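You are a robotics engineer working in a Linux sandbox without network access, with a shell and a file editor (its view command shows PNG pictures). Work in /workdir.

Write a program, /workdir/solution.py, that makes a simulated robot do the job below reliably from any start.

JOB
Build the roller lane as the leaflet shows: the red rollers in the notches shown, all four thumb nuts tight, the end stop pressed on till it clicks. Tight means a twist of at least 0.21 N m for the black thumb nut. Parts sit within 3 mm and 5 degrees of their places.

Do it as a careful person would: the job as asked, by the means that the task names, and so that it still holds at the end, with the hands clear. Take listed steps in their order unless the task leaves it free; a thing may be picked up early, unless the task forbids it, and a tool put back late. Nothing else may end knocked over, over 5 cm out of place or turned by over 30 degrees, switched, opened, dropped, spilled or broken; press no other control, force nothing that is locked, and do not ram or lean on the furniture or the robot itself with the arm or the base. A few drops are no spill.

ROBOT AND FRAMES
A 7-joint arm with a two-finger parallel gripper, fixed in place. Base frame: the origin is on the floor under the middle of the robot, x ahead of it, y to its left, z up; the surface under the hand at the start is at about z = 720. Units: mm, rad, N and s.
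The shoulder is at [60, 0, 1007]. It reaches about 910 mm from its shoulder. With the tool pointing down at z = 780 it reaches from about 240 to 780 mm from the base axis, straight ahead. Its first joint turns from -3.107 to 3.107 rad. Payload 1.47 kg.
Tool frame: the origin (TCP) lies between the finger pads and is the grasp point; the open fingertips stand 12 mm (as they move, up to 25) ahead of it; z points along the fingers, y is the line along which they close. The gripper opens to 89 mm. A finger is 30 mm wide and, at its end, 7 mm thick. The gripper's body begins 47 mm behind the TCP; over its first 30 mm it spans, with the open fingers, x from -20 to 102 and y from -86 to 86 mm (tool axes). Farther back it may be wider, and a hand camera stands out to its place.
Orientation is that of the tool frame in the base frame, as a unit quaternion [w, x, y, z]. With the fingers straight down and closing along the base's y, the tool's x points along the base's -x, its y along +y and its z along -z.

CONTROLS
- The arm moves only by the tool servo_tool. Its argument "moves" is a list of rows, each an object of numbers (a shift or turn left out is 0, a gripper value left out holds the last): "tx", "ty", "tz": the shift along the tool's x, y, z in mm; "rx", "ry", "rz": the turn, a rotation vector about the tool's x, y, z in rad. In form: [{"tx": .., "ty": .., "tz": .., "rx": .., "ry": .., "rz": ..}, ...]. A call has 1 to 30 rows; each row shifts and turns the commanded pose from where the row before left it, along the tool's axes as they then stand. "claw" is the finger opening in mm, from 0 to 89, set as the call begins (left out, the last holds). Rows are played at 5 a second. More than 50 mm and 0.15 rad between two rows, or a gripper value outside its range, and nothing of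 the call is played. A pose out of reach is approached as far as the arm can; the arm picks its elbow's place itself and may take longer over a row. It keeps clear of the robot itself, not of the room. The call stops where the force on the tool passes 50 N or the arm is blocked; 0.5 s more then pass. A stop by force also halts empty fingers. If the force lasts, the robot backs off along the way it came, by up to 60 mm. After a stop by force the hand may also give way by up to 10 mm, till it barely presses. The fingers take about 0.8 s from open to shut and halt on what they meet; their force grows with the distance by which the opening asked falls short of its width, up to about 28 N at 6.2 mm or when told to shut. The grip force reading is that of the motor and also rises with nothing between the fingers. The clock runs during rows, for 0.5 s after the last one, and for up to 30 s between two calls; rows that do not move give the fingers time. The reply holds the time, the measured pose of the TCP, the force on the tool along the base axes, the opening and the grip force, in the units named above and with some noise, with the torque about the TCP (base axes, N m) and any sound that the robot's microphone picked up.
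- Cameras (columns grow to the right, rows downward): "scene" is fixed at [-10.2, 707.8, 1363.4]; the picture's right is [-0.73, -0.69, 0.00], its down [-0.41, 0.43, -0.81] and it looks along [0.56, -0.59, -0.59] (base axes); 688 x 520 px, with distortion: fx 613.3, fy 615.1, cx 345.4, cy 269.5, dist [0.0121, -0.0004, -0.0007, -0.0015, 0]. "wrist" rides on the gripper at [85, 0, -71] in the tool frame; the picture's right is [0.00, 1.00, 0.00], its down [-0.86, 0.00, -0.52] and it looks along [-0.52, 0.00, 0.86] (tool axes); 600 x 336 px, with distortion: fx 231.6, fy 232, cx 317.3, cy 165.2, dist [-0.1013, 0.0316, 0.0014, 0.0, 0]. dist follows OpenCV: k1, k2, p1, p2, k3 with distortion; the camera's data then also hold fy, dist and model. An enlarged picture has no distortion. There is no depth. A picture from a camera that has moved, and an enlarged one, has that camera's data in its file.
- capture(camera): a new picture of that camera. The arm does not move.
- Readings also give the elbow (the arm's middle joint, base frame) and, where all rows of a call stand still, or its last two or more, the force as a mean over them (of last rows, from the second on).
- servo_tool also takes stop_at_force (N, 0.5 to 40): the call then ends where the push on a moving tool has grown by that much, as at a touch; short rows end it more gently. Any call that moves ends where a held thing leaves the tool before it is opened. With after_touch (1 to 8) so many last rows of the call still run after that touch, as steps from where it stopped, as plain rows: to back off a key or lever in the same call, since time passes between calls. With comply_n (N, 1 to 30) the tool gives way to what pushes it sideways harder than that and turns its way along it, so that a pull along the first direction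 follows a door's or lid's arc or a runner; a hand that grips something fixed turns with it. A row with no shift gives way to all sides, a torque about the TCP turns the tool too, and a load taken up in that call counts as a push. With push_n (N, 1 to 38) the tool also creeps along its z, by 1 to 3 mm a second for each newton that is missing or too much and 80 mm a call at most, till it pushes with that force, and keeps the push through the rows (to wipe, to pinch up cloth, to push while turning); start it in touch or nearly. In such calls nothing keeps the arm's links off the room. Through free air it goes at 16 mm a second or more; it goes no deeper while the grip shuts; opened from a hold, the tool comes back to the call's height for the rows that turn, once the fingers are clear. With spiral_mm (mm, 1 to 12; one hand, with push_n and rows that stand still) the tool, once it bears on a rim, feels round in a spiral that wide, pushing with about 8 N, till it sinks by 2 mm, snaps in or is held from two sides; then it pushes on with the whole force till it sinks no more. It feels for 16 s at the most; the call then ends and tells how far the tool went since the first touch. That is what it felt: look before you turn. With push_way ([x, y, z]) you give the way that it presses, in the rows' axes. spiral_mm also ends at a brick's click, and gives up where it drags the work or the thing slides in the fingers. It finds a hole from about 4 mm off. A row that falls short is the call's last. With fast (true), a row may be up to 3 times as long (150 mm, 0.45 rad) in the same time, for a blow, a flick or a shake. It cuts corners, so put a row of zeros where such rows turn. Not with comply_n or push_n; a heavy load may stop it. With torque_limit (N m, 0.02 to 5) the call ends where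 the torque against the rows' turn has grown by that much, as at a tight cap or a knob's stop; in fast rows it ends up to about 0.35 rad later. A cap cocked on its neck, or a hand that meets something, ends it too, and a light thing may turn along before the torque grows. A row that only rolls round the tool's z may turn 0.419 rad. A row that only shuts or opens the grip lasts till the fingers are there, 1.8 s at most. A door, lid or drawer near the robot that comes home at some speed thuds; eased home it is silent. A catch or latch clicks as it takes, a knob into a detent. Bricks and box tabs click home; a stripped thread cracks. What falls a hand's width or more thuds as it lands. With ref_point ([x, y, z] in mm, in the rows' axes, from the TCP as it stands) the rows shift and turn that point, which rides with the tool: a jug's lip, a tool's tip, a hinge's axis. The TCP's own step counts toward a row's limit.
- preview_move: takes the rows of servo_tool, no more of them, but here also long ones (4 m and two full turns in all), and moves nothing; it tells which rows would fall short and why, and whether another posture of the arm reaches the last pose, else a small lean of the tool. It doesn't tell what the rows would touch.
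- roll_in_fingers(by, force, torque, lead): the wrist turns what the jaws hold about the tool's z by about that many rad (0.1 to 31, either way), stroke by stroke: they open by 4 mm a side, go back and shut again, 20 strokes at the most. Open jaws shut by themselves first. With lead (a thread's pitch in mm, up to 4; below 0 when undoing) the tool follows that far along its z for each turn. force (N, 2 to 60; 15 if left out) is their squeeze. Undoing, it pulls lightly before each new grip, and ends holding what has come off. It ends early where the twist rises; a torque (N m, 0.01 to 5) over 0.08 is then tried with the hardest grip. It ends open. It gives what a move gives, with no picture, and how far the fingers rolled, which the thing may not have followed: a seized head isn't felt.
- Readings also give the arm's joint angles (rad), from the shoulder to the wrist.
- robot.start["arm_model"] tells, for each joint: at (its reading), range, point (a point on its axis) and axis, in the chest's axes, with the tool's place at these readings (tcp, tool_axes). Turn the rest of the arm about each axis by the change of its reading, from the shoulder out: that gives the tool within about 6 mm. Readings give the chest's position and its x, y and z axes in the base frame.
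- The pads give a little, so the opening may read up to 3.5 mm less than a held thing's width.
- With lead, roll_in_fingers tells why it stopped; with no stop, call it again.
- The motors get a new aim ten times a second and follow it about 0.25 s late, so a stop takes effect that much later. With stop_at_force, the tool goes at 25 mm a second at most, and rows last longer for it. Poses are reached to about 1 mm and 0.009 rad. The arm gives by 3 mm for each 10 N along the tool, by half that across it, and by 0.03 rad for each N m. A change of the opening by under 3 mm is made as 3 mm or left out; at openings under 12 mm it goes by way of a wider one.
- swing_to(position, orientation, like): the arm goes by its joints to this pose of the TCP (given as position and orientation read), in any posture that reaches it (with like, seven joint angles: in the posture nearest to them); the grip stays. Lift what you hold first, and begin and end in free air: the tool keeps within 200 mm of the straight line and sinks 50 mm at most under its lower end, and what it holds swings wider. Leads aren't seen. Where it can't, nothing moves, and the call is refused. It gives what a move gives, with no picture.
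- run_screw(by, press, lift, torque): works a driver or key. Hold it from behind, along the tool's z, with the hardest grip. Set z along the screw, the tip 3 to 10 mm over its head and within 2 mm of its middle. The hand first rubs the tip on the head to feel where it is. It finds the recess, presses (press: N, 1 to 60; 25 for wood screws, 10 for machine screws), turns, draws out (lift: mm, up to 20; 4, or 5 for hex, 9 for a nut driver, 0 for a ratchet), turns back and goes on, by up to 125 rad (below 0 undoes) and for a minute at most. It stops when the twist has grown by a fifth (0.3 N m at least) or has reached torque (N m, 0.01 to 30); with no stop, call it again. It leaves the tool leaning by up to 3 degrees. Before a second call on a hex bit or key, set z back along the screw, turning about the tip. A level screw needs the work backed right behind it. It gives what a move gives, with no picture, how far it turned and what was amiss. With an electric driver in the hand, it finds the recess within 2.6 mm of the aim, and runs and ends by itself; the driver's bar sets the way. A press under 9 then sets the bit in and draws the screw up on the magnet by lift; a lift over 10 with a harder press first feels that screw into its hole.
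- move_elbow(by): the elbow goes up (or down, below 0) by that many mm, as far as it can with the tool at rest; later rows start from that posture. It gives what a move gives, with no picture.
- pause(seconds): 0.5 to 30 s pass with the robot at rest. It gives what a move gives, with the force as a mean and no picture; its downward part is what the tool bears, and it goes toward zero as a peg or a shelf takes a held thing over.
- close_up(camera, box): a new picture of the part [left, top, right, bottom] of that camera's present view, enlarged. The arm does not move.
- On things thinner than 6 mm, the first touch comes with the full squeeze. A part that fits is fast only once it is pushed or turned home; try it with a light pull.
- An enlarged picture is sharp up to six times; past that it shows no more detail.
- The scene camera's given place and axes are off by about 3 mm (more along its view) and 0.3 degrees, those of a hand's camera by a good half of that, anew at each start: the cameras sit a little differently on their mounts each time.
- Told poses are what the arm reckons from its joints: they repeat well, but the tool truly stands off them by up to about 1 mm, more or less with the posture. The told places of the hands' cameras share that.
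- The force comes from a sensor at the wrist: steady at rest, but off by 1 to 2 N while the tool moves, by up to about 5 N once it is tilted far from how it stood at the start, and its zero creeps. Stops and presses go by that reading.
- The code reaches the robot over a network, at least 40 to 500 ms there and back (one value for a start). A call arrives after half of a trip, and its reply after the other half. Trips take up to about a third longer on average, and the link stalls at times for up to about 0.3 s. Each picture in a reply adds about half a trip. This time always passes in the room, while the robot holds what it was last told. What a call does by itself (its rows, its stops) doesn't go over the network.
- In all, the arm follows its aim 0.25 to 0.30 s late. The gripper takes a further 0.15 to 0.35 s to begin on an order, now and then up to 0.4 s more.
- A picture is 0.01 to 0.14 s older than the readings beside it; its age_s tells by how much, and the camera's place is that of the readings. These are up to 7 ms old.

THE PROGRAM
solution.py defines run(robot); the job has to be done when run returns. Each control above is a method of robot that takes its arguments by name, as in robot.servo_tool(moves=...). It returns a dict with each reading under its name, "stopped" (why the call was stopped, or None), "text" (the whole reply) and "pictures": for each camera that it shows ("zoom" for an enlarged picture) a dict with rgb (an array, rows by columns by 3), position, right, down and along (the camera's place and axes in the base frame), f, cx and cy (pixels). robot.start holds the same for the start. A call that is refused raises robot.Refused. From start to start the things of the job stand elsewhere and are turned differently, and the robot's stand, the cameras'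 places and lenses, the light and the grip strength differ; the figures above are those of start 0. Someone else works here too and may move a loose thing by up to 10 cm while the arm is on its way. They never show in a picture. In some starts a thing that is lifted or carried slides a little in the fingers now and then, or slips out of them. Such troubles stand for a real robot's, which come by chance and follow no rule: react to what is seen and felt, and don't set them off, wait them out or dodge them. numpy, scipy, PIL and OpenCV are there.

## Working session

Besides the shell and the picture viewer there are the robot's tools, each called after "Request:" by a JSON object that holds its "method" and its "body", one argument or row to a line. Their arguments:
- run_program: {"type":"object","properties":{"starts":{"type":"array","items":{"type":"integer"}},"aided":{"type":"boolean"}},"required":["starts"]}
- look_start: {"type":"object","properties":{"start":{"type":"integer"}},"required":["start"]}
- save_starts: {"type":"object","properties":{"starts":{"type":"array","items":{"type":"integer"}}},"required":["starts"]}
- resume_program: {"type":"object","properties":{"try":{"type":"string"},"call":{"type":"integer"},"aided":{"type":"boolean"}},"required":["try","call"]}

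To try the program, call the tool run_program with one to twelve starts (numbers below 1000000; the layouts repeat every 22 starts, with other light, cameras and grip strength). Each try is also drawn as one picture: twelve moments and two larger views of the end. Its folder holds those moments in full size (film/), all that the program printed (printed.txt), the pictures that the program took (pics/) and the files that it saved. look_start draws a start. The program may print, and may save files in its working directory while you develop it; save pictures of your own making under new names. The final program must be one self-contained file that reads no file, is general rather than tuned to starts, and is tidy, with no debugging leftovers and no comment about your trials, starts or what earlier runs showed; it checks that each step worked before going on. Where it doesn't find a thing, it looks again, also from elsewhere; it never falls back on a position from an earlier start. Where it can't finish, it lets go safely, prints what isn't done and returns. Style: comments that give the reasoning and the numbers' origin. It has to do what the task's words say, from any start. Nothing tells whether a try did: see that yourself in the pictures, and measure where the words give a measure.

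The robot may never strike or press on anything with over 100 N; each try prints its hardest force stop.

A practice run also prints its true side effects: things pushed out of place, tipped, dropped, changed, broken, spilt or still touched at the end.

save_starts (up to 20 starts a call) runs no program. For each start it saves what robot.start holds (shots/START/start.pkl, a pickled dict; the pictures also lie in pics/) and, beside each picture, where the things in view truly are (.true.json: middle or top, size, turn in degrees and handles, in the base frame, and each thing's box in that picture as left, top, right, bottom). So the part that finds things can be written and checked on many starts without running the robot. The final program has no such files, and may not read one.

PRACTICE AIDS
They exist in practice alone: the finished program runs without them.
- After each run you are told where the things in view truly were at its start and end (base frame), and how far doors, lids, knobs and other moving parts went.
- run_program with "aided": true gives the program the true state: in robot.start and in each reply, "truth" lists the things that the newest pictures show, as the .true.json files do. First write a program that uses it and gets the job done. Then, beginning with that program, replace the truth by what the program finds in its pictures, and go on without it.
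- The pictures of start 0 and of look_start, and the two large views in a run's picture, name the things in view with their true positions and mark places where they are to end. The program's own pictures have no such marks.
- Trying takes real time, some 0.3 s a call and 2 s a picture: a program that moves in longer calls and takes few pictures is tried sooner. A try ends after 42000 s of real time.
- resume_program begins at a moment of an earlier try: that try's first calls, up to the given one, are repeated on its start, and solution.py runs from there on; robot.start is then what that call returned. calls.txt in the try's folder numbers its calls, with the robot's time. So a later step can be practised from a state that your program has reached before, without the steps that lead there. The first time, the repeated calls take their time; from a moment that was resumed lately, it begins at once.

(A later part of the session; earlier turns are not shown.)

```bash
cd /workdir && cat src/50_plan.py src/60_job.py
```

```text
# ---------------------------------------------------------------------------------------------
# Planning: where the hand fits
# ---------------------------------------------------------------------------------------------
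FAR = 15.0          # clearances are not told apart beyond this
APPROACH = 60.0     # the straight way in to a part along the fingers, and out again
BEYOND = (180, 105)     # parts are looked for, and the hand goes, so far beside and behind the mat


class Room:
    """The known things on the table, as points that the hand keeps clear of."""

    def __init__(self, lane, mat, leaflet, loose):
        self.lane, self.mat = lane, mat
        points = [lane.surface()] + [part.surface() for part in loose]
        if leaflet is not None:     # 6 mm in front of the sheet, for the error of its pose
            points.append(carry(leaflet, box_points(*np.array(LEAFLET), 10.0) + 6 * UP))
        self.points = np.vstack(points)

    def without(self, part):
        rest = copy.copy(self)
        rest.points = self.points[part.gap_to(self.points) > 0.01]
        return rest

    def floor(self, points):
        """The height of the plate, mat or table under points."""
        on_plate, on_mat = ((np.abs(carry(inverse(thing.pose), points)[..., :2]) < np.add(half, 1.5)).all(axis=-1)
                            for thing, half in ((self.lane, PLATE_HALF), (self.mat, MAT_HALF)))
        return self.lane.middle[2] - PLATE * ~on_plate - MAT * ~(on_plate | on_mat)

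    def clearance(self, tool, opening, held=None):
        """The hand's least distance from things, and that of a part it holds."""
        boxes, corners = hand_boxes(round(opening))
        corners = carry(tool, corners.reshape(-1, 3))
        if held:
            held = held.at(tool @ held.pose)
            corners = np.vstack([corners, held.corners()])
        low, high = corners.min(axis=0) - FAR, corners.max(axis=0) + FAR
        near = self.points[self.points[:, 2] > low[2]]
        near = near[((near > low) & (near < high)).all(axis=1)]
        local = carry(inverse(tool), near)
        local[:, 1] = np.abs(local[:, 1])
        gaps = np.maximum(boxes[:, None, 0] - local, local - boxes[:, None, 1]).max(axis=2)
        return min(gaps.min(initial=FAR), held.gap_to(near).min(initial=FAR) if held else FAR,
                   self.fence(corners))

    def fence(self, points):
        """How far points keep from the back of the table, where tall things stand unmeasured."""
        x, y, _ = carry(inverse(self.mat.pose), points).T
        beside, behind = np.add(MAT_HALF, BEYOND)
        return np.minimum(y + behind, np.maximum(beside - np.abs(x), y + MAT_Y)).min()

    def headroom(self, tool, *openings):
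        """The height of the hand's lowest corner over what lies under it."""
        corners = np.array([hand_boxes(round(opening))[1] for opening in openings])
        corners = carry(tool, corners.reshape(-1, 3))
        return (corners[:, 2] - self.floor(corners)).min()

    def way_in(self, tool, opening, least):
        """The least clearance on the way in to a pose; it stops looking once under `least`."""
        gap = FAR
        for distance in np.linspace(0, APPROACH, 6):
            gap = min(gap, self.clearance(backed(tool, distance), opening))
            if gap < least:
                break
        return gap


@functools.lru_cache(None)
def grips(kind):
    """Ways to grip a kind of part, as arrays: costs, the tool's poses in its frame, and widths.

    The fingers close along an axis of the part and may lean about that axis. Their tips go a
    depth past a point of the part, which may lie aside from the pads' middle."""
    half, flips = HALF[kind], (0, np.pi)
    if kind in BARS:        # near the middle, and on a rail between two notches
        ways = [(0.02 * (20 - depth) + abs(along) / 50, turn(0, 0, flip), 0, (along, 0, half[2]), 0, depth, 16)
                for flip in flips for depth in (18, 13, 10, 8, 6.5) for along in (0, -38, 38)]
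        ways += [(0, turn(quarter * np.pi / 2, 0, 0) @ turn(0, 0, flip), 0,     # to tip it over
                  turn(quarter * np.pi / 2, 0, 0)[:, 2] * half, 0, 4.5, 2 * half[1 + quarter % 2])
                 for quarter in (1, 2, 3) for flip in flips]
    elif kind in ROLLERS:   # the tips just past the axis, since the lane has no room for more
        ways = [(abs(along) / 100 + abs(roll) + 0.1 * (4.5 - depth), turn(roll, 0, 0) @ turn(0, 0, flip),
                 lean, (along, 0, 0), 0, depth, 24)
                for flip in flips for roll in (0, -0.15, 0.15, -0.3, 0.3, -0.42, 0.42)
                for lean in 0.075 * np.arange(-12, 13) for along in (0, -15, 15, -30, 30, -45, 45)
                for depth in (4.5, 2.5, 1, -1, -3) if depth + 10 * abs(np.sin(lean)) > 2]
    elif kind == 'nut':
        ways = [(0.06 * (7.5 - depth) + abs(aside) / 40, turn(0, 0, spin), lean,
                 (0, 0, np.mean(NUT_HEAD)), aside, depth, 28)
                for spin in np.radians(range(0, 360, 15)) for lean in np.radians(range(-180, 180, 6))
                for aside in (0, -7, 7, -10, 10) for depth in (7.5, 5, 3, 1.5, 0)]
    else:                   # the end stop: across its width or its thickness, best near its top
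        ways = [(0.03 * (10 - depth) + (20 - height) / 50, turn(0, 0, quarter * np.pi / 2), lean,
                 (0, 0, height), 0, depth, 2 * half[1 - quarter % 2])
                for quarter in range(4) for lean in np.radians(np.arange(-180, 180, 7.5))
                for height in (20, 10, 0) for depth in (10, 5, 0)]
        ways += [(0.3 + 0.03 * (10 - depth) + abs(along) / 50, turn(flip + np.pi / 2, 0, 0), lean,
                  (0, along, 0), 0, depth, 2 * half[2])     # or end to end, only to move it
                 for flip in flips for lean in np.radians(np.arange(-180, 180, 7.5))
                 for along in (0, -12, 12) for depth in (10, 5, 0)]
    tools = []
    for _, facing, lean, point, aside, depth, width in ways:
        axes = facing @ turn(0, lean, 0) @ DOWN
        tools.append(pose(point + axes @ (aside, 0, depth - tip_reach(width)), axes))
    return np.array([way[0] for way in ways]), np.array(tools), np.array([way[-1] for way in ways])


def levelled(part):
    """A part's pose; that of a round one is turned about its axis until its y lies level."""
    x, y, z = part.pose[2, :3]
    if part.kind in ROLLERS:
        return part.pose @ turned(np.arctan2(-y, z), 0, 0)
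    return part.pose @ turned(0, 0, np.arctan2(y, x)) if part.kind == 'nut' else part.pose


def alike(goal, held):
    """The poses in which a held part sits as it does at `goal`, by its symmetry."""
    if held.kind == 'nut':
        return [goal @ turned(0, 0, spin) for spin in np.radians(np.arange(0, 360, 15))]
    roll = 0.0
    if held.kind in ROLLERS:        # rolled so that the fingers close level and point down
        roll = np.arctan2(held.pose[2, 1], held.pose[2, 2]) + np.pi
    return [goal @ turned(0, 0, flip) @ turned(roll, 0, 0) for flip in (0, np.pi)]


def plan_release(arm, room, held, width, goals, start):
    """The best (cost, tool pose, opening) to let go of a held part at one of the goals, or None."""
    tools = [where @ inverse(held.pose) for goal in goals for where in alike(goal, held)]
    tools = [tool for tool in tools if tool[2, 2] < -0.42]      # leaning by up to 65 degrees
    best = None
    costs = [angle_between(tool[:3, 2], -UP) + 0.04 * abs(arm.posture(tool).roll)
             + 0.04 * angle_between(tool[:3, 0], start[:3, 0]) for tool in tools]
    for cost, tool in sorted(zip(costs, tools), key=lambda way: way[0]):
        if best and cost > best[0]:
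            break
        if not (arm.reaches(tool) and arm.reaches(raised(tool, 70)) and room.headroom(tool, width) > 1):
            continue
        # A hand that has set its part into the lane is placed to half a millimetre.
        lowering = min(room.clearance(raised(tool, height), width) for height in (0, 10, 25, 45))
        for opening in (width + 10, width + 4) if lowering > 0.3 else ():
            gap = min(lowering, room.way_in(tool, opening, -0.5), 10 * room.headroom(tool, opening))
            total = cost + 0.1 * max(0, 3 - gap) + 0.05 * (opening < width + 10)
            if gap > -0.5 and (not best or total < best[0]):
                best = (total, tool, opening)
    return best


def plan_grip(arm, room, part, goals, failed=()):
    """The best (cost, tool pose, opening, width) to pick a part for one of the goals, or None.

    Grips like the tool poses that have `failed` before are shunned."""
    costs, tools, widths = grips(part.kind)
    tools = levelled(part) @ tools
    in_part = inverse(part.pose) @ tools
    # Sift all grips at once by how far the hand leans and how low its tips go, here and there.
    tips = tip_reach(widths)

    def lean_and_tips(where):
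        up = np.einsum('j,njk->nk', where[2], in_part)
        drop = 15 * np.abs(up[:, 0]) + (widths / 2 + 7) * np.abs(up[:, 1]) - tips * up[:, 2]
        return np.where(up[:, 3] - drop > room.floor(where[:3, 3]), np.arccos(np.clip(-up[:, 2], -1, 1)), 9)

    lean, last_lean = lean_and_tips(part.pose), 0.0
    if part.kind not in ROLLERS:        # a roller can be set down however it is rolled
        ends = {tuple(np.round(where[2], 3)): where for goal in goals for where in alike(goal, part)}
        last_lean = np.min([lean_and_tips(where) for where in ends.values()], axis=0)
    costs = np.where((lean < 0.99) & (last_lean < 1.14), costs + lean + last_lean, np.inf)
    for other in failed:
        near = np.linalg.norm(tools[:, :3, 3] - other[:3, 3], axis=1) < 12
        costs += 0.4 * (near & (tools[:, :3, 0] @ other[:3, 0] > 0.9))
    best, emptied, last_lean = (np.inf,), room.without(part), last_lean + 0 * lean
    for way in np.argsort(costs, kind='stable'):
        if costs[way] >= best[0]:
            break
        tool, width = tools[way], widths[way]
        if not (arm.reaches(tool) and arm.reaches(raised(tool, 80), 0.5)):
            continue
        # Open wide where there is room: that forgives an error in the part's pose.
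        gap, opening = max(((room.way_in(tool, width + extra, 0.8) - 0.01 * extra, width + extra)
                            for extra in (16, 10, 6) if room.headroom(tool, width + extra, width) > 1.2),
                           default=(0, 0))
        cost = costs[way] + 0.04 * abs(arm.posture(tool).roll) + 0.15 * max(0, 4.9 - gap)
        if gap > 0.8 and cost < best[0]:
            release = plan_release(arm, emptied, part.at(inverse(in_part[way])), width, goals, tool)
            if release and cost - last_lean[way] + release[0] < best[0]:
                best = (cost - last_lean[way] + release[0], tool, opening, width)
    return best if best[1:] else None


# ---------------------------------------------------------------------------------------------
# Getting about, and knowing where things are
# ---------------------------------------------------------------------------------------------
SAFE = TABLE + MAT + PLATE + 76     # the hand travels above this: 10 mm over the tallest part
HOME = pose((480, 0, 1050), tool_axes(np.pi, (0, -0.35, 0)))    # sees the whole table ahead


class Workplace:
    """Knows where the lane and the loose parts are, and moves the hand among them."""

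    def __init__(self, robot):
        self.arm = Arm(robot)
        self.lane = self.mat = self.leaflet = None
        self.loose = []
        self.doubtful, self.refuted = [], []    # what else looked like parts, and was not
        self.surveys = 0
        self.held = None            # the part in the fingers, with its pose in the tool's frame

    def room(self):
        return Room(self.lane, self.mat, self.leaflet, self.loose)

    def lowest(self, tool):
        corners = hand_boxes(round(self.arm.opening))[1].reshape(-1, 3)
        if self.held:
            corners = np.vstack([corners, self.held.corners()])
        return carry(tool, corners)[:, 2].min()

    def travel(self, goal, opening=None):
        """Takes the lowest route over the parts that is within reach and clear of everything."""
        arm = self.arm
        if arm.is_contorted() and not self.held:
            self.straighten()
        options = {'claw': float(opening)} if opening else {}
        try:
            arm.move(*self.route_to(goal, opening), step=30.0 if self.held else 45.0, **options)
        except OutOfReach:
            self.straighten()
            arm.move(*self.route_to(goal, opening), step=30.0 if self.held else 45.0, **options)

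    def route_to(self, goal, opening):
        arm, room, start = self.arm, self.room(), self.arm.aim

        def gap(tool):
            return min(room.clearance(tool, claw, self.held) for claw in {arm.opening, opening or arm.opening})

        def over(tool, rise):
            return raised(tool, max(0.0, SAFE + rise - self.lowest(tool)))

        near = np.linalg.norm(goal[:2, 3] - start[:2, 3]) < 25 and angle_between(goal[:3, 0], start[:3, 0]) < 0.3
        routes = [[goal]] * int(near) + [[over(start, rise), over(goal, rise), goal] for rise in (0, 25, 70)]
        # Else by way of the open space over the mat, where the hand can turn freely.
        middle = np.r_[np.clip(self.mat.middle[0], 420, 520), (start[1, 3] + goal[1, 3]) / 2, SAFE + 110]
        routes.append([over(start, 0), pose(middle, start[:3, :3]), pose(middle, goal[:3, :3]), over(goal, 0), goal])
        least = min(8.0, gap(start), gap(goal)) - 0.5
        for route in routes:
            if all(arm.reaches(tool, 0.0, roll=False) and gap(tool) > least for tool in arm.route(route, 20.0)):
                return route
        raise OutOfReach('there is no clear way for the hand')

    def straighten(self):
        """Draws the hand up and in as it is turned, then swings the arm into its plain posture."""
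        arm = self.arm
        arm.follow(arm.path(arm.aim, raised(arm.aim, max(0.0, SAFE + 20 - self.lowest(arm.aim))), 20.0))
        arm.follow(arm.path(arm.aim, pose(HOME[:3, 3], arm.aim[:3, :3])))
        arm.swing(HOME)

    def look(self, target, distance, yaw, off=0.15, lean=0.0, slant=(0, 0, 0), points=None):
        """Takes a picture of a target that appears `off` behind the fingers' direction.

        `lean` tips the hand away from the robot and `slant` moves the camera against that
        direction. Where that pose is not to be had, the nearest one that is will do."""
        arm, room = self.arm, self.room()
        outward = unit(np.cross(target - arm.shoulder, UP))
        changes = sorted((2 * (farther - 1) + abs(more - 0.01) + awkward + 1 - share, farther, more, spin, share)
                         for farther in (1, 1.3, 1.6) for more in 0.15 * np.arange(-2, 7)
                         for spin, awkward in ((0, 0), (np.pi, 0.01), (np.pi / 2, 0.8), (-np.pi / 2, 0.8))
                         for share in (1, 0.5, 0))
        for _, farther, more, spin, share in changes:
            axes = tool_axes(yaw + spin, outward * (lean + more))
            sight = unit(axes @ (-np.sin(off), 0, np.cos(off)) + np.multiply(share, slant))
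            tool = pose(target - farther * distance * sight - axes @ arm.mount[:3, 3], axes)
            if arm.reaches(tool) and self.lowest(tool) > SAFE and room.clearance(tool, arm.opening, self.held) > 12:
                self.travel(tool)
                view = arm.view(points)
                if self.held:
                    view.hide(carry(view.tool, self.held.corners(1.0)))
                return view
        raise Setback('no place from which to look')

    def yaw_along(self, direction):
        """Of the two yaws that lay the tool's x along a direction, the one nearer its present."""
        yaw = yaw_and_lean(self.arm.aim)[0]
        return yaw + wrap(2 * (heading(direction) - yaw)) / 2

    def find_lane(self):
        """Finds the bare plate from high up, looking to the sides too if need be."""
        for side in (0, 250, -250):
            self.arm.swing(shifted(HOME, (0, side, 0)))
            view = self.arm.view()
            arrow = find_plate(view)
            if arrow:
                self.lane = Lane(arrow.pose)
                self.mat = Part('mat', arrow.pose @ pose((0, MAT_Y, -PLATE)))
                return
        raise Setback('the base plate is not to be seen')

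    def overlook(self):
        """Pictures from straight above of the mat and its surroundings, 340 mm up.

        Each further set is taken from other places, where glare and shadows fall differently."""
        self.arm.grip(OPEN)
        spots = [(-330, -130), (0, -130), (330, -130), (330, 90), (0, 90), (-330, 90)]
        aside = turn(0, 0, 2.4 * self.surveys) @ (0, 50 * bool(self.surveys), 0)
        spots = carry(self.mat.pose, np.c_[spots, np.zeros(6)] + aside)
        if abs(spots[0, 1] - self.arm.aim[1, 3]) > abs(spots[2, 1] - self.arm.aim[1, 3]):
            spots = spots[[2, 1, 0, 5, 4, 3]]
        self.surveys += 1
        return [self.look(spot, 340, np.pi, off=0.35, lean=0.35) for spot in spots]

    def survey(self, views=None):
        """Finds the parts that are still loose: on the mat, or somewhat beyond it."""
        views = views or self.overlook()
        corners = carry(self.mat.pose, np.c_[rectangle(0, 0, *np.add(MAT_HALF, BEYOND)), np.zeros(4)])
        left = collections.Counter(KIT) - collections.Counter(part.kind for part in self.lane.built)
        found = find_parts(views, np.c_[corners.min(axis=0), corners.max(axis=0)][:2], left, self.lane)
        # What a close look has refuted before comes last, unless it is much clearer now.
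        found.sort(key=lambda part: 0.25 * is_known([part], self.refuted) - part.quality)
        self.loose, self.doubtful = [], []
        for part in found:
            x, _, z = carry(inverse(self.leaflet), part.middle)
            if z > 0 or not LEAFLET[0][0] < x < LEAFLET[1][0]:      # else it is a drawing
                left[part.kind] -= 1
                (self.loose if left[part.kind] >= 0 else self.doubtful).append(part)

    def read_leaflet(self, views):
        """The red rollers' notches. The leaflet is looked for in the views, then all round."""
        # The hand is turned sideways, so that the picture's long side reaches out to the leaflet.
        further = (self.look(carry(self.mat.pose, (x, y, 60)), 380, np.pi / 2, off=0.35, slant=(0.5, 0, 0))
                   for y in (-230, 0) for x in (200, -200, 500, -500))
        for view in itertools.chain(views, further):
            reading = read_panel(view)
            if reading:
                self.leaflet = reading[1]
                frame = carry(self.leaflet, np.c_[rectangle(0, 0, *np.add(PANEL_HALF, 25)), np.zeros(4)])
                close = read_panel(self.look(self.leaflet[:3, 3], 280, self.yaw_along(self.leaflet[:3, 0]), off=0.3,
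                                             slant=-0.7 * self.leaflet[:3, 2] * (1, 1, 0), points=frame))
                if close and close[0] == reading[0]:
                    self.leaflet = close[1]
                    return close[0]
        raise Setback('the leaflet could not be read')

    def stud_views(self):
        """Close-ups from above of the four corners. A held bar would hide what is right below."""
        yaw = self.yaw_along(self.lane.pose[:3, 0])
        spots = carry(self.lane.pose, np.c_[STUDS, np.full(4, 30)])
        first = np.argmin(np.linalg.norm(spots - self.arm.aim[:3, 3], axis=1))
        slant = 0.3 * self.lane.pose[:3, 1] * bool(self.held and self.held.kind != 'nut')
        return [self.look(spot, 160, yaw, off=0.12, slant=slant * np.sign(slant @ (spot - self.lane.middle)),
                          points=spot + box_points((-32, -32, -30), (32, 32, 30)))
                for spot in np.roll(spots, -first, axis=0)]

    def calibrate(self):
        """Measures the plate, and with it how the camera sits on the hand: both follow from
        seeing the same arrow and studs with the hand turned and leant in several ways."""
        arm, middle = self.arm, self.lane.middle
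        frame = carry(self.lane.pose, box_points((-110, -50, 0), (110, 50, 0)))
        views = [self.look(middle, 230, yaw * np.pi, off=0.2, lean=lean, points=frame)
                 for yaw, lean in ((1.5, 0), (1, 0.4), (1, 0), (1, -0.3), (0.5, 0))]
        level = (5, 5, 3, 0.001, 0.001, 0.02)
        arrow = fit(views, Part('arrow', self.lane.pose), level, (6, 4, 3, 2, 1, 1), arm.camera)
        self.lane = Lane(arrow.pose)
        self.lane = fit(views + self.stud_views(), self.lane, level, (2, 1.5, 1, 1), arm.camera)
        if self.lane.quality < 0.6:
            raise Setback('the base plate could not be measured')

    def refind_lane(self):
        """Looks for the lane from high up, in case someone has moved it by up to 10 cm."""
        view = self.look(self.lane.middle, 340, np.pi, off=0.35, lean=0.35)
        starts = [self.lane.at(self.lane.pose @ pose((x, y, 0), turn(0, 0, yaw)))
                  for x, y in itertools.product(range(-100, 101, 25), repeat=2) for yaw in (-0.15, 0, 0.15)]
        rough = sorted((fit([view], start, slides(20, 0.15), (20, 14, 9, 5)) for start in starts),
                       key=lambda lane: -lane.quality)
        self.lane = best_fit([view], rough[:10], slides(10, 0.05), (6, 4, 3, 2))

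    def measure_lane(self):
        """Measures where the plate has slid to. Gives the close-ups that were taken."""
        for attempt in range(3):
            if attempt == 2:
                self.refind_lane()
            views = self.stud_views()
            starts = [self.lane.at(self.lane.pose), fit(views, self.lane, slides(15, 0.06), (16, 11, 7, 4))]
            for start in starts:        # the parts have play; only the plate itself is exact
                start.bare = True
            self.lane = best_fit(views, starts, slides(2, 0.01), (3, 2, 1, 1))
            self.lane.bare = False
            if self.lane.quality > 0.6:
                return views
        raise Setback('the lane is not where it was')

    def close_views(self, part):
        """Two close-ups of a part from either side; of a bar, one at each end."""
        lengthwise = part.kind in BARS + ROLLERS
        yaw = self.yaw_along(part.pose[:3, 0]) if lengthwise else np.pi + heading(part.middle)
        across, views = tool_axes(yaw)[:, 1], []
        for side in (1, -1):
            if part.kind in BARS:
                end = part.pose @ pose((side * (STUD_X - 25), 0, 0))
                frame = carry(end, box_points((-50, -25, -14), (50, 25, 14)))
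                views.append(self.look(end[:3, 3], 190, yaw, slant=0.3 * side * across, points=frame))
            else:
                views.append(self.look(part.middle, 210, yaw, off=0.35 if lengthwise else 0.2,
                                       slant=0.45 * side * across, points=part.corners(16)))
        return views
```

```bash
cd /workdir && cat src/70_build.py
```

```text
# ---------------------------------------------------------------------------------------------
# Building
# ---------------------------------------------------------------------------------------------
# The quality that a part has at the least in a close-up.
SURE = {'rail': 0.75, 'guide': 0.75, 'stop': 0.7, 'white': 0.55, 'red': 0.55, 'nut': 0.72}
# How far a part may be off in the fingers. The flat pads fix its place across them and two of
# its turns. A guide shows nothing by which to tell its place along itself.
IN_HAND = {'rail': (3, 0.7, 2, 0.01, 0.03, 0.002), 'guide': (0.01, 0.7, 2, 0.01, 0.03, 0.002),
           'white': (5, 0.7, 2, 1e-4, 0.08, 0.02), 'red': (5, 0.7, 2, 1e-4, 0.08, 0.02),
           'nut': (0.5, 2, 2, 0.04, 0.04, 1e-4), 'stop': (2, 2, 2, 0.05, 0.05, 0.05)}
# How far over its seat a part first meets the lane: at the studs' tops, the rails' or the tab's.
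ENTRY = {'rail': STUD_TOP, 'guide': STUD_TOP - 28, 'white': 12.0, 'red': 12.0,
         'nut': STUD_TOP - 44 - THREAD, 'stop': 2 * TAB_HALF[2]}
ATTEMPTS = 8
TIGHT = 0.3         # N m: the task's 0.21 with a margin for the error of the wrist's reading


def roller_seat(x):
    return pose((x, 0, AXLE_Z), turn(0, 0, np.pi / 2))


def offset(part, goal):
    """How far a part is from a goal: in mm, and in rad about the axes that tell."""
    miss = inverse(goal) @ part.pose
    axes = {'nut': [2], 'white': [0], 'red': [0]}.get(part.kind, [0, 2])
    return (np.linalg.norm(miss[:3, 3]),
            max(np.arccos(min(1, miss[2, 2] if axis == 2 else abs(miss[0, 0]))) for axis in axes))


class Builder(Workplace):
    """Puts the parts into the lane. Seats are poses in the lane's frame."""

    def __init__(self, robot):
        super().__init__(robot)
        self.origin = None          # where the held part lay
        self.width = 0.0            # and the width by which it is held
        self.at_seat = False        # whether a part may have been left on the present seat
        self.failed = []            # the tool's poses for grips that did not work

    def inspect(self, part):
        """Takes a close look at a loose part. Gives it with its exact pose, and the views."""
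        views = self.close_views(part)
        seen = best_fit(views, ways_to_lie(part), ROUGH[part.kind], (7, 5, 3, 2, 1.5, 1))
        self.loose = [other for other in self.loose if other is not part]
        if min(support([view], seen) for view in views) < 0.8 * SURE[part.kind] or not has_colour(views, seen):
            self.refuted.append(part)
            if part.quality > SURE[part.kind] + 0.1:    # it was plain to see, so it has been moved
                raise Setback('it is not where it was seen')
            return None, views
        if part.kind == 'stop':
            seen = self.right_way_up(seen)
        if part.kind == 'nut' and abs(seen.pose[2, 2]) > np.cos(0.13):
            # So small a tilt is the pictures' error: a nut rests flat, or tipped onto its rim.
            flat = turn_onto(seen.pose[:3, 2], UP * np.sign(seen.pose[2, 2])) @ seen.pose[:3, :3]
            seen = fit(views, seen.at(pose(seen.middle, flat)), (2, 2, 2, 1e-4, 1e-4, 1e-4), (1.5, 1, 1))
        self.loose.append(seen)
        return seen, views

    def right_way_up(self, stop):
        """Sets the end stop's z to point away from its socket, which shows as a dark hollow."""
        if stop.pose[:3, 2] @ (UP - 0.5 * unit(stop.middle * (1, 1, 0))) < 0:
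            stop = stop.at(stop.pose @ turned(np.pi, 0, 0))     # z now points up, or at the robot
        end, axis = stop.pose @ pose((0, 0, HALF['stop'][2])), stop.pose[:3, 2]
        yaw = self.yaw_along(stop.pose[:3, 1])
        view = self.look(end[:3, 3], 200, yaw, slant=-axis * (1, 1, 0), points=stop.corners(5))
        hollow, rim = (np.median(view.colours(carry(end, [(x, y, 0) for x in (-3, 0, 3) for y in ys]))[:, 0])
                       for ys in ((-7, 0, 7), (-22, -18, 18, 22)))
        return stop.at(stop.pose @ turned(np.pi * (abs(np.log(hollow / rim)) > 0.2), 0, 0))

    def pick(self, part, views, goals):
        """Picks a part up by a grip with which it can be set down at one of the goals."""
        arm, failed = self.arm, self.failed
        firm = (0.4, 0.4, 0.4) + (0.001 if abs(part.pose[2, 2]) > 0.999 and part.kind == 'nut' else 0.4,) * 3
        for _ in range(3):
            grip = plan_grip(arm, self.room(), part, goals, failed)
            if not grip:
                raise Setback('the hand has no room to grip it')
            _, tool, opening, self.width = grip
            self.failed = failed + [tool]
            self.travel(backed(tool, APPROACH), opening)
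            view = arm.view(part.corners(10))       # it may have been moved meanwhile
            seen = fit(views + [view], part, np.multiply(ROUGH[part.kind], firm), (2.5, 1.5, 1))
            if support([view], seen) < 0.3:
                raise Setback('it is no longer where it was')
            tool = seen.pose @ inverse(part.pose) @ tool
            moved = np.abs(seen.corners() - part.corners()).max()
            self.loose[self.loose.index(part)] = part = seen
            if moved < 2.5:
                break
        arm.move(backed(tool, APPROACH - 5), rest=0)
        left = arm.feel(tool, 5.0, step=4.0)
        if left > 4:
            arm.move(backed(arm.aim, APPROACH - left))
            raise Setback('the fingers met something')
        if arm.reply['stopped']:        # they touch the table: do not scrape along it
            arm.move(raised(arm.aim, 1.0))
        arm.grip(0)
        if abs(arm.opening - self.width + 1) > 3.5:     # the pads give by up to 3.5 mm
            self.let_go(opening)
            raise Setback('the fingers missed it')
        # Closing has squared the part up between the pads.
        hold = inverse(arm.tool) @ part.pose
        closing = (inverse(part.pose) @ tool)[:3, 1]
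        hold = pose(hold[:3, 3] * (1, 0, 1), turn_onto(hold[:3, :3] @ closing, np.array([0, 1.0, 0])) @ hold[:3, :3])
        self.loose.remove(part)
        self.held, self.origin, arm.holding = part.at(hold), part.pose, True
        arm.move(raised(arm.aim, 8), raised(arm.aim, 45), step=12.0)
        self.failed = failed

    def let_go(self, opening):
        self.held = None
        self.arm.grip(opening)
        self.arm.move(backed(self.arm.aim, APPROACH), step=20.0)

    def measure_hold(self):
        """Measures how the part sits in the fingers, where it may have slid. Gives the view."""
        held = self.held.at(self.arm.tool @ self.held.pose)
        view = self.arm.view(held.corners(8))
        held, slack = held.at(view.tool @ self.held.pose), IN_HAND[held.kind]
        seen = fit([view], held, slack, (3, 2, 1.5, 1, 1))
        if seen.quality < 1.2 * SURE[held.kind]:
            slid = [held.at(view.tool @ pose((x, 0, z), turn(0, tilt, 0)) @ self.held.pose)
                    for x in (0, -5, 5)[:1 if held.kind == 'guide' else 3] for z in (0, 4) for tilt in (0, -0.12, 0.12)]
            other = best_fit([view], slid, np.multiply(slack, (1.5, 1, 1.5, 1, 2, 1)), (6, 4, 3, 2, 1.5, 1, 1))
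            seen = other if other.quality > seen.quality + 0.05 else seen
        if seen.quality < 0.7 * SURE[held.kind]:
            raise Setback('it does not sit in the fingers as it should')
        miss = inverse(held.pose) @ seen.pose
        if held.kind == 'guide' and abs(miss[2, 3]) < 4.5 and abs(miss[2, 0]) < 0.025:
            # A dark fringe makes a guide look wider, and so nearer and tilted, by that much.
            seen.pose = held.pose @ pose((0, miss[1, 3], 0), turn(0, 0, heading(miss[:3, 0])))
        self.held = seen.at(inverse(view.tool) @ seen.pose)
        return view

    def release_for(self, goals):
        release = plan_release(self.arm, self.room(), self.held, self.width, goals, self.arm.aim)
        if not release:
            raise Setback('the hand has no room to set it down')
        return release[1:]

    def set_down(self, goals, draw=0.0):
        """Lays the held part on the table at one of the goals, and gives it as it lies.

        The opened hand may first `draw` back level, by so many mm."""
        tool, opening = self.release_for(goals)
        self.travel(raised(tool, 40))
        self.arm.feel(raised(tool, -2), 4.0, step=3.0)
        part = self.held.at(self.arm.tool @ self.held.pose)
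        if draw:
            self.arm.grip(opening)
            self.arm.move(shifted(self.arm.aim, -draw * unit(tool[:3, 2] * (1, 1, 0))), step=4.0)
        self.let_go(opening)
        self.loose.append(part)
        return part

    def fetch(self, kind, seat):
        """Picks up the handiest part of a kind, if need be after laying it down another way."""
        room, goals = self.room(), [self.lane.pose @ seat]

        def difficulty(part):
            others = room.without(part).points
            crowding = 30 - np.clip(part.gap_to(others[others[:, 2] > TABLE + 8]).min(), 0, 30)
            in_the_way = room.floor(part.middle) > self.lane.middle[2] - 1      # it lies on the lane
            return (crowding / 100 - part.quality - in_the_way
                    + np.linalg.norm(part.middle - goals[0][:3, 3]) / 2000)

        sure, doubtful = ([part for part in parts if part.kind == kind] for parts in (self.loose, self.doubtful))
        awkward = None
        for part in sorted(sure, key=difficulty) + doubtful[:5]:
            for _ in range(4):      # turning a part right over takes two stops on the way
                part, views = self.inspect(part)
                if not part:
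                    break
                if plan_grip(self.arm, self.room(), part, goals):
                    return self.pick(part, views, goals)
                places = self.stopover(part, goals)
                if not places:
                    awkward = part, views
                    break
                self.pick(part, views, places)
                part = self.set_down(places)
        if not awkward:
            raise Setback('none is to be seen')
        if awkward[0].fallen and self.tip_over(*awkward):
            raise Setback('it had fallen over')
        self.drag_clear(awkward[0])
        raise Setback('the hand had no room to grip it')

    def free_places(self, part, up):
        """For each free spot of the mat, a part's poses there with its axis `up` pointing up."""
        room, height = self.room().without(part), np.abs(up) @ HALF[part.kind]
        # Before the lane and beside it, but not on the chocks between which the rollers lay.
        spots = [(0, 85), (-330, -120), (330, -120)] + [(0, y) for y in (135, 60, 110, 35)]
        for x, y in spots + list(itertools.product((-110, 110, -200, 200), (85, 135, 40))):
            places = [pose(carry(self.mat.pose, (x, y, height)), turn(0, 0, yaw) @ turn_onto(up, UP))
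                      for yaw in np.radians(range(0, 360, 30))]
            places = [place for place in places if part.at(place).gap_to(room.points).min() > 18
                      and np.ptp(room.floor(part.at(place).corners())) == 0]
            if places:
                yield places

    def stopover(self, part, goals):
        """Free places to which a part can be moved now, and from which it can go on; or [].

        A nut that lay on its head is held by a corner of the pads. To stand it on its rim, the
        pads' other corner has to stay clear of the mat, so it is let go a few mm above that."""
        arm, room = self.arm, self.room()
        if part.fallen or not plan_grip(arm, room, part, [raised(part.pose, 4)]):
            return []
        ups = np.eye(3)[::-1] if part.kind in ('nut', 'stop') else [UP]
        upright = next(self.free_places(part, UP), goals)
        for onward, drop, up in itertools.product((goals, upright), (0, 4, 7), ups):
            for places in itertools.islice(self.free_places(part, up), 4):
                if plan_grip(arm, room, part, [raised(place, drop) for place in places]):
                    places = [raised(place, drop) for place in places
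                              if plan_grip(arm, room.without(part), part.at(place), onward)]
                    if places and plan_grip(arm, room, part, places):
                        return places
        return []

    def tip_over(self, part, views):
        """Turns a fallen bar by a quarter toward upright. False if there is no room for that.

        Held by the very tips, it can be rolled onto an edge by 48 degrees before a finger meets
        the mat. A rail balances only at 60, so the upper finger then draws it over."""
        lying = np.round(part.pose[2, :3]) * (0, 1, 1)
        up = np.cos(0.84) * lying + np.sin(0.84) * (UP if lying[1] else np.array([0, 1.0, 0]))
        ways = [(plan_grip(self.arm, self.room(), part, places), places)
                for places in self.free_places(part, unit(up))]
        ways = [(grip[0], places) for grip, places in ways if grip]
        if ways:
            places = min(ways, key=lambda way: way[0])[1]
            self.pick(part, views, places)
            self.set_down(places, draw=16.0)
        return bool(ways)

    def drag_clear(self, part):
        """Drags a part away from its neighbours, with the shut fingertips on its top."""
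        arm, room = self.arm, self.room().without(part)
        heights = part.surface()[:, 2]
        others = room.points[room.points[:, 2] > heights.min() + 3]
        top = part.middle * (1, 1, 0) + UP * (heights.max() + tip_reach(0))
        across = heading(part.pose[:3, 0]) + np.pi / 2
        step = 180 if part.kind in BARS + ROLLERS else 30
        way = max((turn(0, 0, across + angle)[:, 0] for angle in np.radians(range(0, 360, step))),
                  key=lambda way: part.at(shifted(part.pose, 14 * way)).gap_to(others).min())
        for ahead, flip in itertools.product((-7, 0, 5, 10), (0, np.pi)):
            tool = pose(top + ahead * way, tool_axes(self.yaw_along(way) + flip))
            if arm.reaches(tool) and min(room.way_in(shifted(tool, way * on - 4 * UP), SHUT, 1) for on in (0, 28)) > 1:
                self.travel(raised(tool, 35), SHUT)
                arm.feel(raised(tool, -4), 3.0)
                pressed = raised(arm.aim, -3)       # about 5 N
                arm.move(pressed, shifted(pressed, 28 * way), step=4.0)
                return arm.move(raised(arm.aim, APPROACH), step=20.0)

    def insert(self, seat):
        """Lowers the held part onto its seat and lets go of it."""
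        arm, kind = self.arm, self.held.kind
        hover = ENTRY[kind] + 25
        for attempt in range(4):
            if attempt:
                self.measure_lane()
            self.travel(raised(self.release_for([self.lane.pose @ seat])[0], hover))
            self.measure_hold()
            self.check_lane(seat)
            tool, opening = self.release_for([self.lane.pose @ seat])
            self.travel(raised(tool, hover))
            arm.settle(raised(tool, ENTRY[kind] + 4), *((0.35, 0.0015) if kind in BARS else (0.9,) if kind in ROLLERS else (0.4,)))
            self.at_seat, arm.snapped = True, False
            if self.lower(tool):
                return self.let_go(opening)
            arm.move(raised(tool, hover), step=10.0)
        raise Setback('it does not go in')

    def check_lane(self, seat):
        """Makes sure from where the hand is that the lane still stands where it was measured."""
        view = self.arm.view()
        view.hide(carry(view.tool, self.held.corners(1.0)))
        seen = fit([view], self.lane, slides(2, 0.005), (4, 2.5, 1.5, 1))
        if seen.quality < 0.35 or np.linalg.norm((seen.pose - self.lane.pose) @ seat[:, 3]) > 1.2:
            self.measure_lane()

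    def lower(self, tool):
        """Feels the held part down to its seat. False if it is caught on the way."""
        arm, kind = self.arm, self.held.kind
        if kind in BARS:
            # A bar that rests on one stud hardly pushes back, but it pries at the wrist.
            _, before = arm.load()
            if arm.feel(raised(tool, ENTRY[kind] - 5), 4.0, step=1.5) > 2:
                return False
            if np.linalg.norm(arm.load()[1] - before) > 0.15:
                return False
        # Once they are half way on, a bar or nut stays on its studs and the end stop on its tab.
        enough = {'nut': 5.0, 'stop': 11.0, 'rail': 6.0, 'guide': 6.0}.get(kind, 2.0)
        arm.feel(raised(tool, -2), 4.0, step=3.0 if kind in BARS else 1.5)
        if arm.tool[2, 3] - tool[2, 3] > enough:
            if kind in ('nut', 'stop'):
                arm.find_hole(6.0)
            else:
                arm.feel(raised(tool, -2), 7.0, step=1.5)
        return arm.tool[2, 3] - tool[2, 3] <= enough

    def seen_on_seat(self, kind, seat, views, play=0.0):
        """The part on a seat, within the task's 3 mm and 5 degrees and up to `play` higher; or None."""
        goal = self.lane.pose @ seat
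        slack = (1.5, 1.5, 1.5, 1e-4 if kind in ROLLERS else 0.02, 0.02, 1e-4 if kind == 'nut' else 0.02)
        seen = best_fit(views, [Part(kind, raised(goal, up)) for up in np.arange(0, play + 1, 3)], slack, (3, 2, 1.5, 1))
        distance, angle = offset(seen, raised(goal, np.clip(seen.middle[2] - goal[2, 3], 0, play)))
        if seen.quality > 0.7 * SURE[kind] and distance < 3 and angle < np.radians(5) and has_colour(views, seen):
            return seen
        return None

    def confirm(self, kind, seat):
        """Measures the lane anew, and notes the part as built if it sits on its seat."""
        if kind not in ROLLERS:     # those are too light a touch to move the plate
            self.lane.built.append(Part(kind, seat))
            try:
                views = self.measure_lane()
            finally:
                self.lane.built.pop()
        if kind not in BARS:
            views = self.close_views(Part(kind, self.lane.pose @ seat))
        seen = self.seen_on_seat(kind, seat, views)
        if not seen:
            raise Setback('it does not sit in its place')
        self.lane.built.append(seen.at(inverse(self.lane.pose) @ seen.pose))

    def tighten(self, seat):
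        """Screws down the nut that sits on the stud over a seat."""
        arm, stud = self.arm, carry(self.lane.pose, seat[:3, 3])
        # The fingertips level with the head's lower edge, so that they stay clear of the guide.
        height = THREAD + NUT_HEAD[0] + tip_reach(28)
        tool = pose(stud + UP * height, tool_axes(np.pi + heading(stud)))
        self.travel(raised(tool, 30), 42)
        arm.settle(raised(tool, 16), 0.4)
        if arm.feel(tool, 5.0) > 3:
            raise Setback('the fingers met something')
        tight = False
        for _ in range(8):      # a call rolls about 17 rad, and the thread takes 38
            # The nut is tight once a fresh grip meets the twist at once, or slips just short of it.
            reply = arm.roll(1.0 if tight else 31.0, TIGHT)
            slip = re.search(r'about ([\d.]+) N m', str(reply['stopped']))
            again, tight = tight, 'torque' in str(reply['stopped']) or bool(slip and float(slip[1]) > 0.8 * TIGHT)
            if tight and again and abs(reply['fingers rolled']) < 0.5:
                return arm.move(raised(arm.aim, APPROACH), step=20.0)
        raise Setback('it does not come tight')

    def press(self, seat):
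        """Presses the end stop home with the shut fingers."""
        arm = self.arm
        top = carry(self.lane.pose @ seat, (0, 0, HALF['stop'][2]))
        tool = pose(top + UP * tip_reach(0), tool_axes(self.yaw_along(self.lane.pose[:3, 0])))
        if not arm.snapped:
            self.travel(raised(tool, 35), SHUT)
            arm.move(raised(tool, 14), step=12.0)
            zero = arm.load()[0]
            if arm.feel(raised(tool, -8), 3.0) > 3:
                arm.bear_down(zero, 43.0)       # a push fit takes up to 35 N; the arm stops at 50
            arm.move(raised(arm.aim, APPROACH), step=20.0)
        if not arm.snapped:
            raise Setback('it does not click')

    def slide(self, roller, shift):
        """Shifts a seated roller along its axis. The fingertips go just past its widest."""
        arm, width = self.arm, 2 * HALF[roller.kind][1]
        tool = pose(roller.middle + UP * (tip_reach(width) - 1),
                    tool_axes(self.yaw_along(roller.pose[:3, 0])))
        self.travel(raised(tool, 40), width + 6)
        arm.settle(raised(tool, 20), 0.6)
        if arm.feel(tool, 4.0) > 3:
            raise Setback('the fingers met something')
        arm.grip(0)
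        arm.move(shifted(arm.aim, shift * roller.pose[:3, 0]))
        self.let_go(width + 6)

    def centre_rollers(self):
        """Slides back the rollers that have crept along their axes as the nuts shook the plate."""
        self.measure_lane()
        yaw = self.yaw_along(self.lane.pose[:3, 0])
        for notches in (NOTCHES[:3], NOTCHES[3:7], NOTCHES[7:]):
            seats = [Part('white', self.lane.pose @ roller_seat(x)) for x in notches]
            frame = np.vstack([seat.corners(6) for seat in seats])
            for limit in (1.2, 1.5, 2.0, 2.5):      # the task allows 3 mm
                view = self.look(frame.mean(axis=0), 220, yaw, off=0.25, points=frame)
                seen = [fit([view], seat, (4, 1, 0.5, 1e-4, 0.003, 0.01), (5, 3, 2, 1, 1))
                        for seat in seats]
                if min(roller.quality for roller in seen) < 0.7 * SURE['white']:
                    raise Setback('a roller is not to be seen in its notch')
                shifts = [(seat.middle - roller.middle) @ seat.pose[:3, 0]
                          for seat, roller in zip(seats, seen)]
                if np.abs(shifts).max() < limit:
                    break
                for roller, shift in zip(seen, shifts):
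                    if abs(shift) >= limit:
                        self.slide(roller, shift)
            else:
                raise Setback('a roller stays off centre')

    def install(self, kind, seat):
        loose_seat = raised(seat, THREAD) if kind == 'nut' else seat
        seated = self.at_seat and self.seen_on_seat(kind, seat, self.close_views(Part(kind, self.lane.pose @ seat)),
                                                    play=12.0 * (kind in ('nut', 'stop')))
        if seated:                  # it went in at an earlier attempt
            self.loose = [part for part in self.loose if seated.gap_to(part.middle) > 8]
        else:
            self.at_seat = False
            self.fetch(kind, loose_seat)
            self.insert(loose_seat)
        if kind == 'nut':
            self.tighten(seat)
        elif kind == 'stop':
            self.press(seat)
        self.confirm(kind, seat)
        self.at_seat = False

    def empty_hand(self):
        """Lays a held part back where it was or on a free spot, and raises the hand."""
        arm = self.arm
        arm.follow(arm.path(arm.aim, raised(arm.aim, max(0.0, SAFE - self.lowest(arm.aim))), 12.0))
        if self.held and arm.holding:
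            places = [self.origin] + next(self.free_places(self.held, UP), [])
            # If it has slid so deep into the fingers that they meet the table first, it drops a little.
            for drop in (0, 5, 12):
                goals = [raised(place, drop) for place in places]
                if plan_release(arm, self.room(), self.held, self.width, goals, arm.aim):
                    break
            self.set_down(goals)
        self.held = None
        self.straighten()

    def recover(self):
        """After a setback: empties the hand and looks at everything anew."""
        self.empty_hand()
        self.measure_lane()
        self.survey()

    def prepare(self):
        """Finds the plate and the parts, and reads the leaflet. Gives its steps as (kind, seat)."""
        self.find_lane()
        views = self.overlook()
        reds = self.read_leaflet(views)
        self.calibrate()
        self.mat = fit(views, Part('mat', self.lane.pose @ pose((0, MAT_Y, -PLATE))),
                       slides(8, 0.02), (8, 5, 3, 2))
        self.survey(views)
        rail, guide, nut = 2 * HALF['rail'][2], 2 * HALF['guide'][2], 2 * HALF['nut'][2]
        sides = (-STUD_Y, STUD_Y)
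        notches = reds + [notch for notch in range(len(NOTCHES)) if notch not in reds]
        return ([('rail', pose((0, y, rail / 2))) for y in sides]
                + [('red' if notch in reds else 'white', roller_seat(NOTCHES[notch])) for notch in notches]
                + [('guide', pose((0, y, rail + guide / 2))) for y in sides]
                + [('nut', pose((x, y, rail + guide + nut / 2))) for x, y in STUDS]
                + [('stop', pose((TAB_X, 0, HALF['stop'][2])))])

    def persist(self, name, action, recover=None):
        """Tries an action until it works, and gives its result. Raises GivenUp if it never does."""
        for attempt in range(ATTEMPTS):
            try:
                if attempt and recover:
                    recover()
                return action()
            except (Setback, self.arm.robot.Refused) as setback:
                print('%s: %s' % (name, setback))
        raise GivenUp(name)


def run(robot):
    builder = Builder(robot)
    steps = []
    try:
        steps = builder.persist('getting ready', builder.prepare)
        while steps:
            kind, seat = steps[0]
            if kind == 'stop':      # it will leave the fingers no room at the first roller
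                builder.persist('centring the rollers', builder.centre_rollers, builder.recover)
            builder.persist(NAMES[kind], lambda: builder.install(kind, seat), builder.recover)
            steps.pop(0)
        print('The lane is built.')
    except GivenUp as step:
        print('Gave up at: %s. Not built: %s.'
              % (step, ', '.join(NAMES[kind] for kind, _ in steps) or 'anything'))
    try:
        builder.persist('clearing the hand', builder.empty_hand)
    except GivenUp:
        print('The hand could not be drawn clear.')
```

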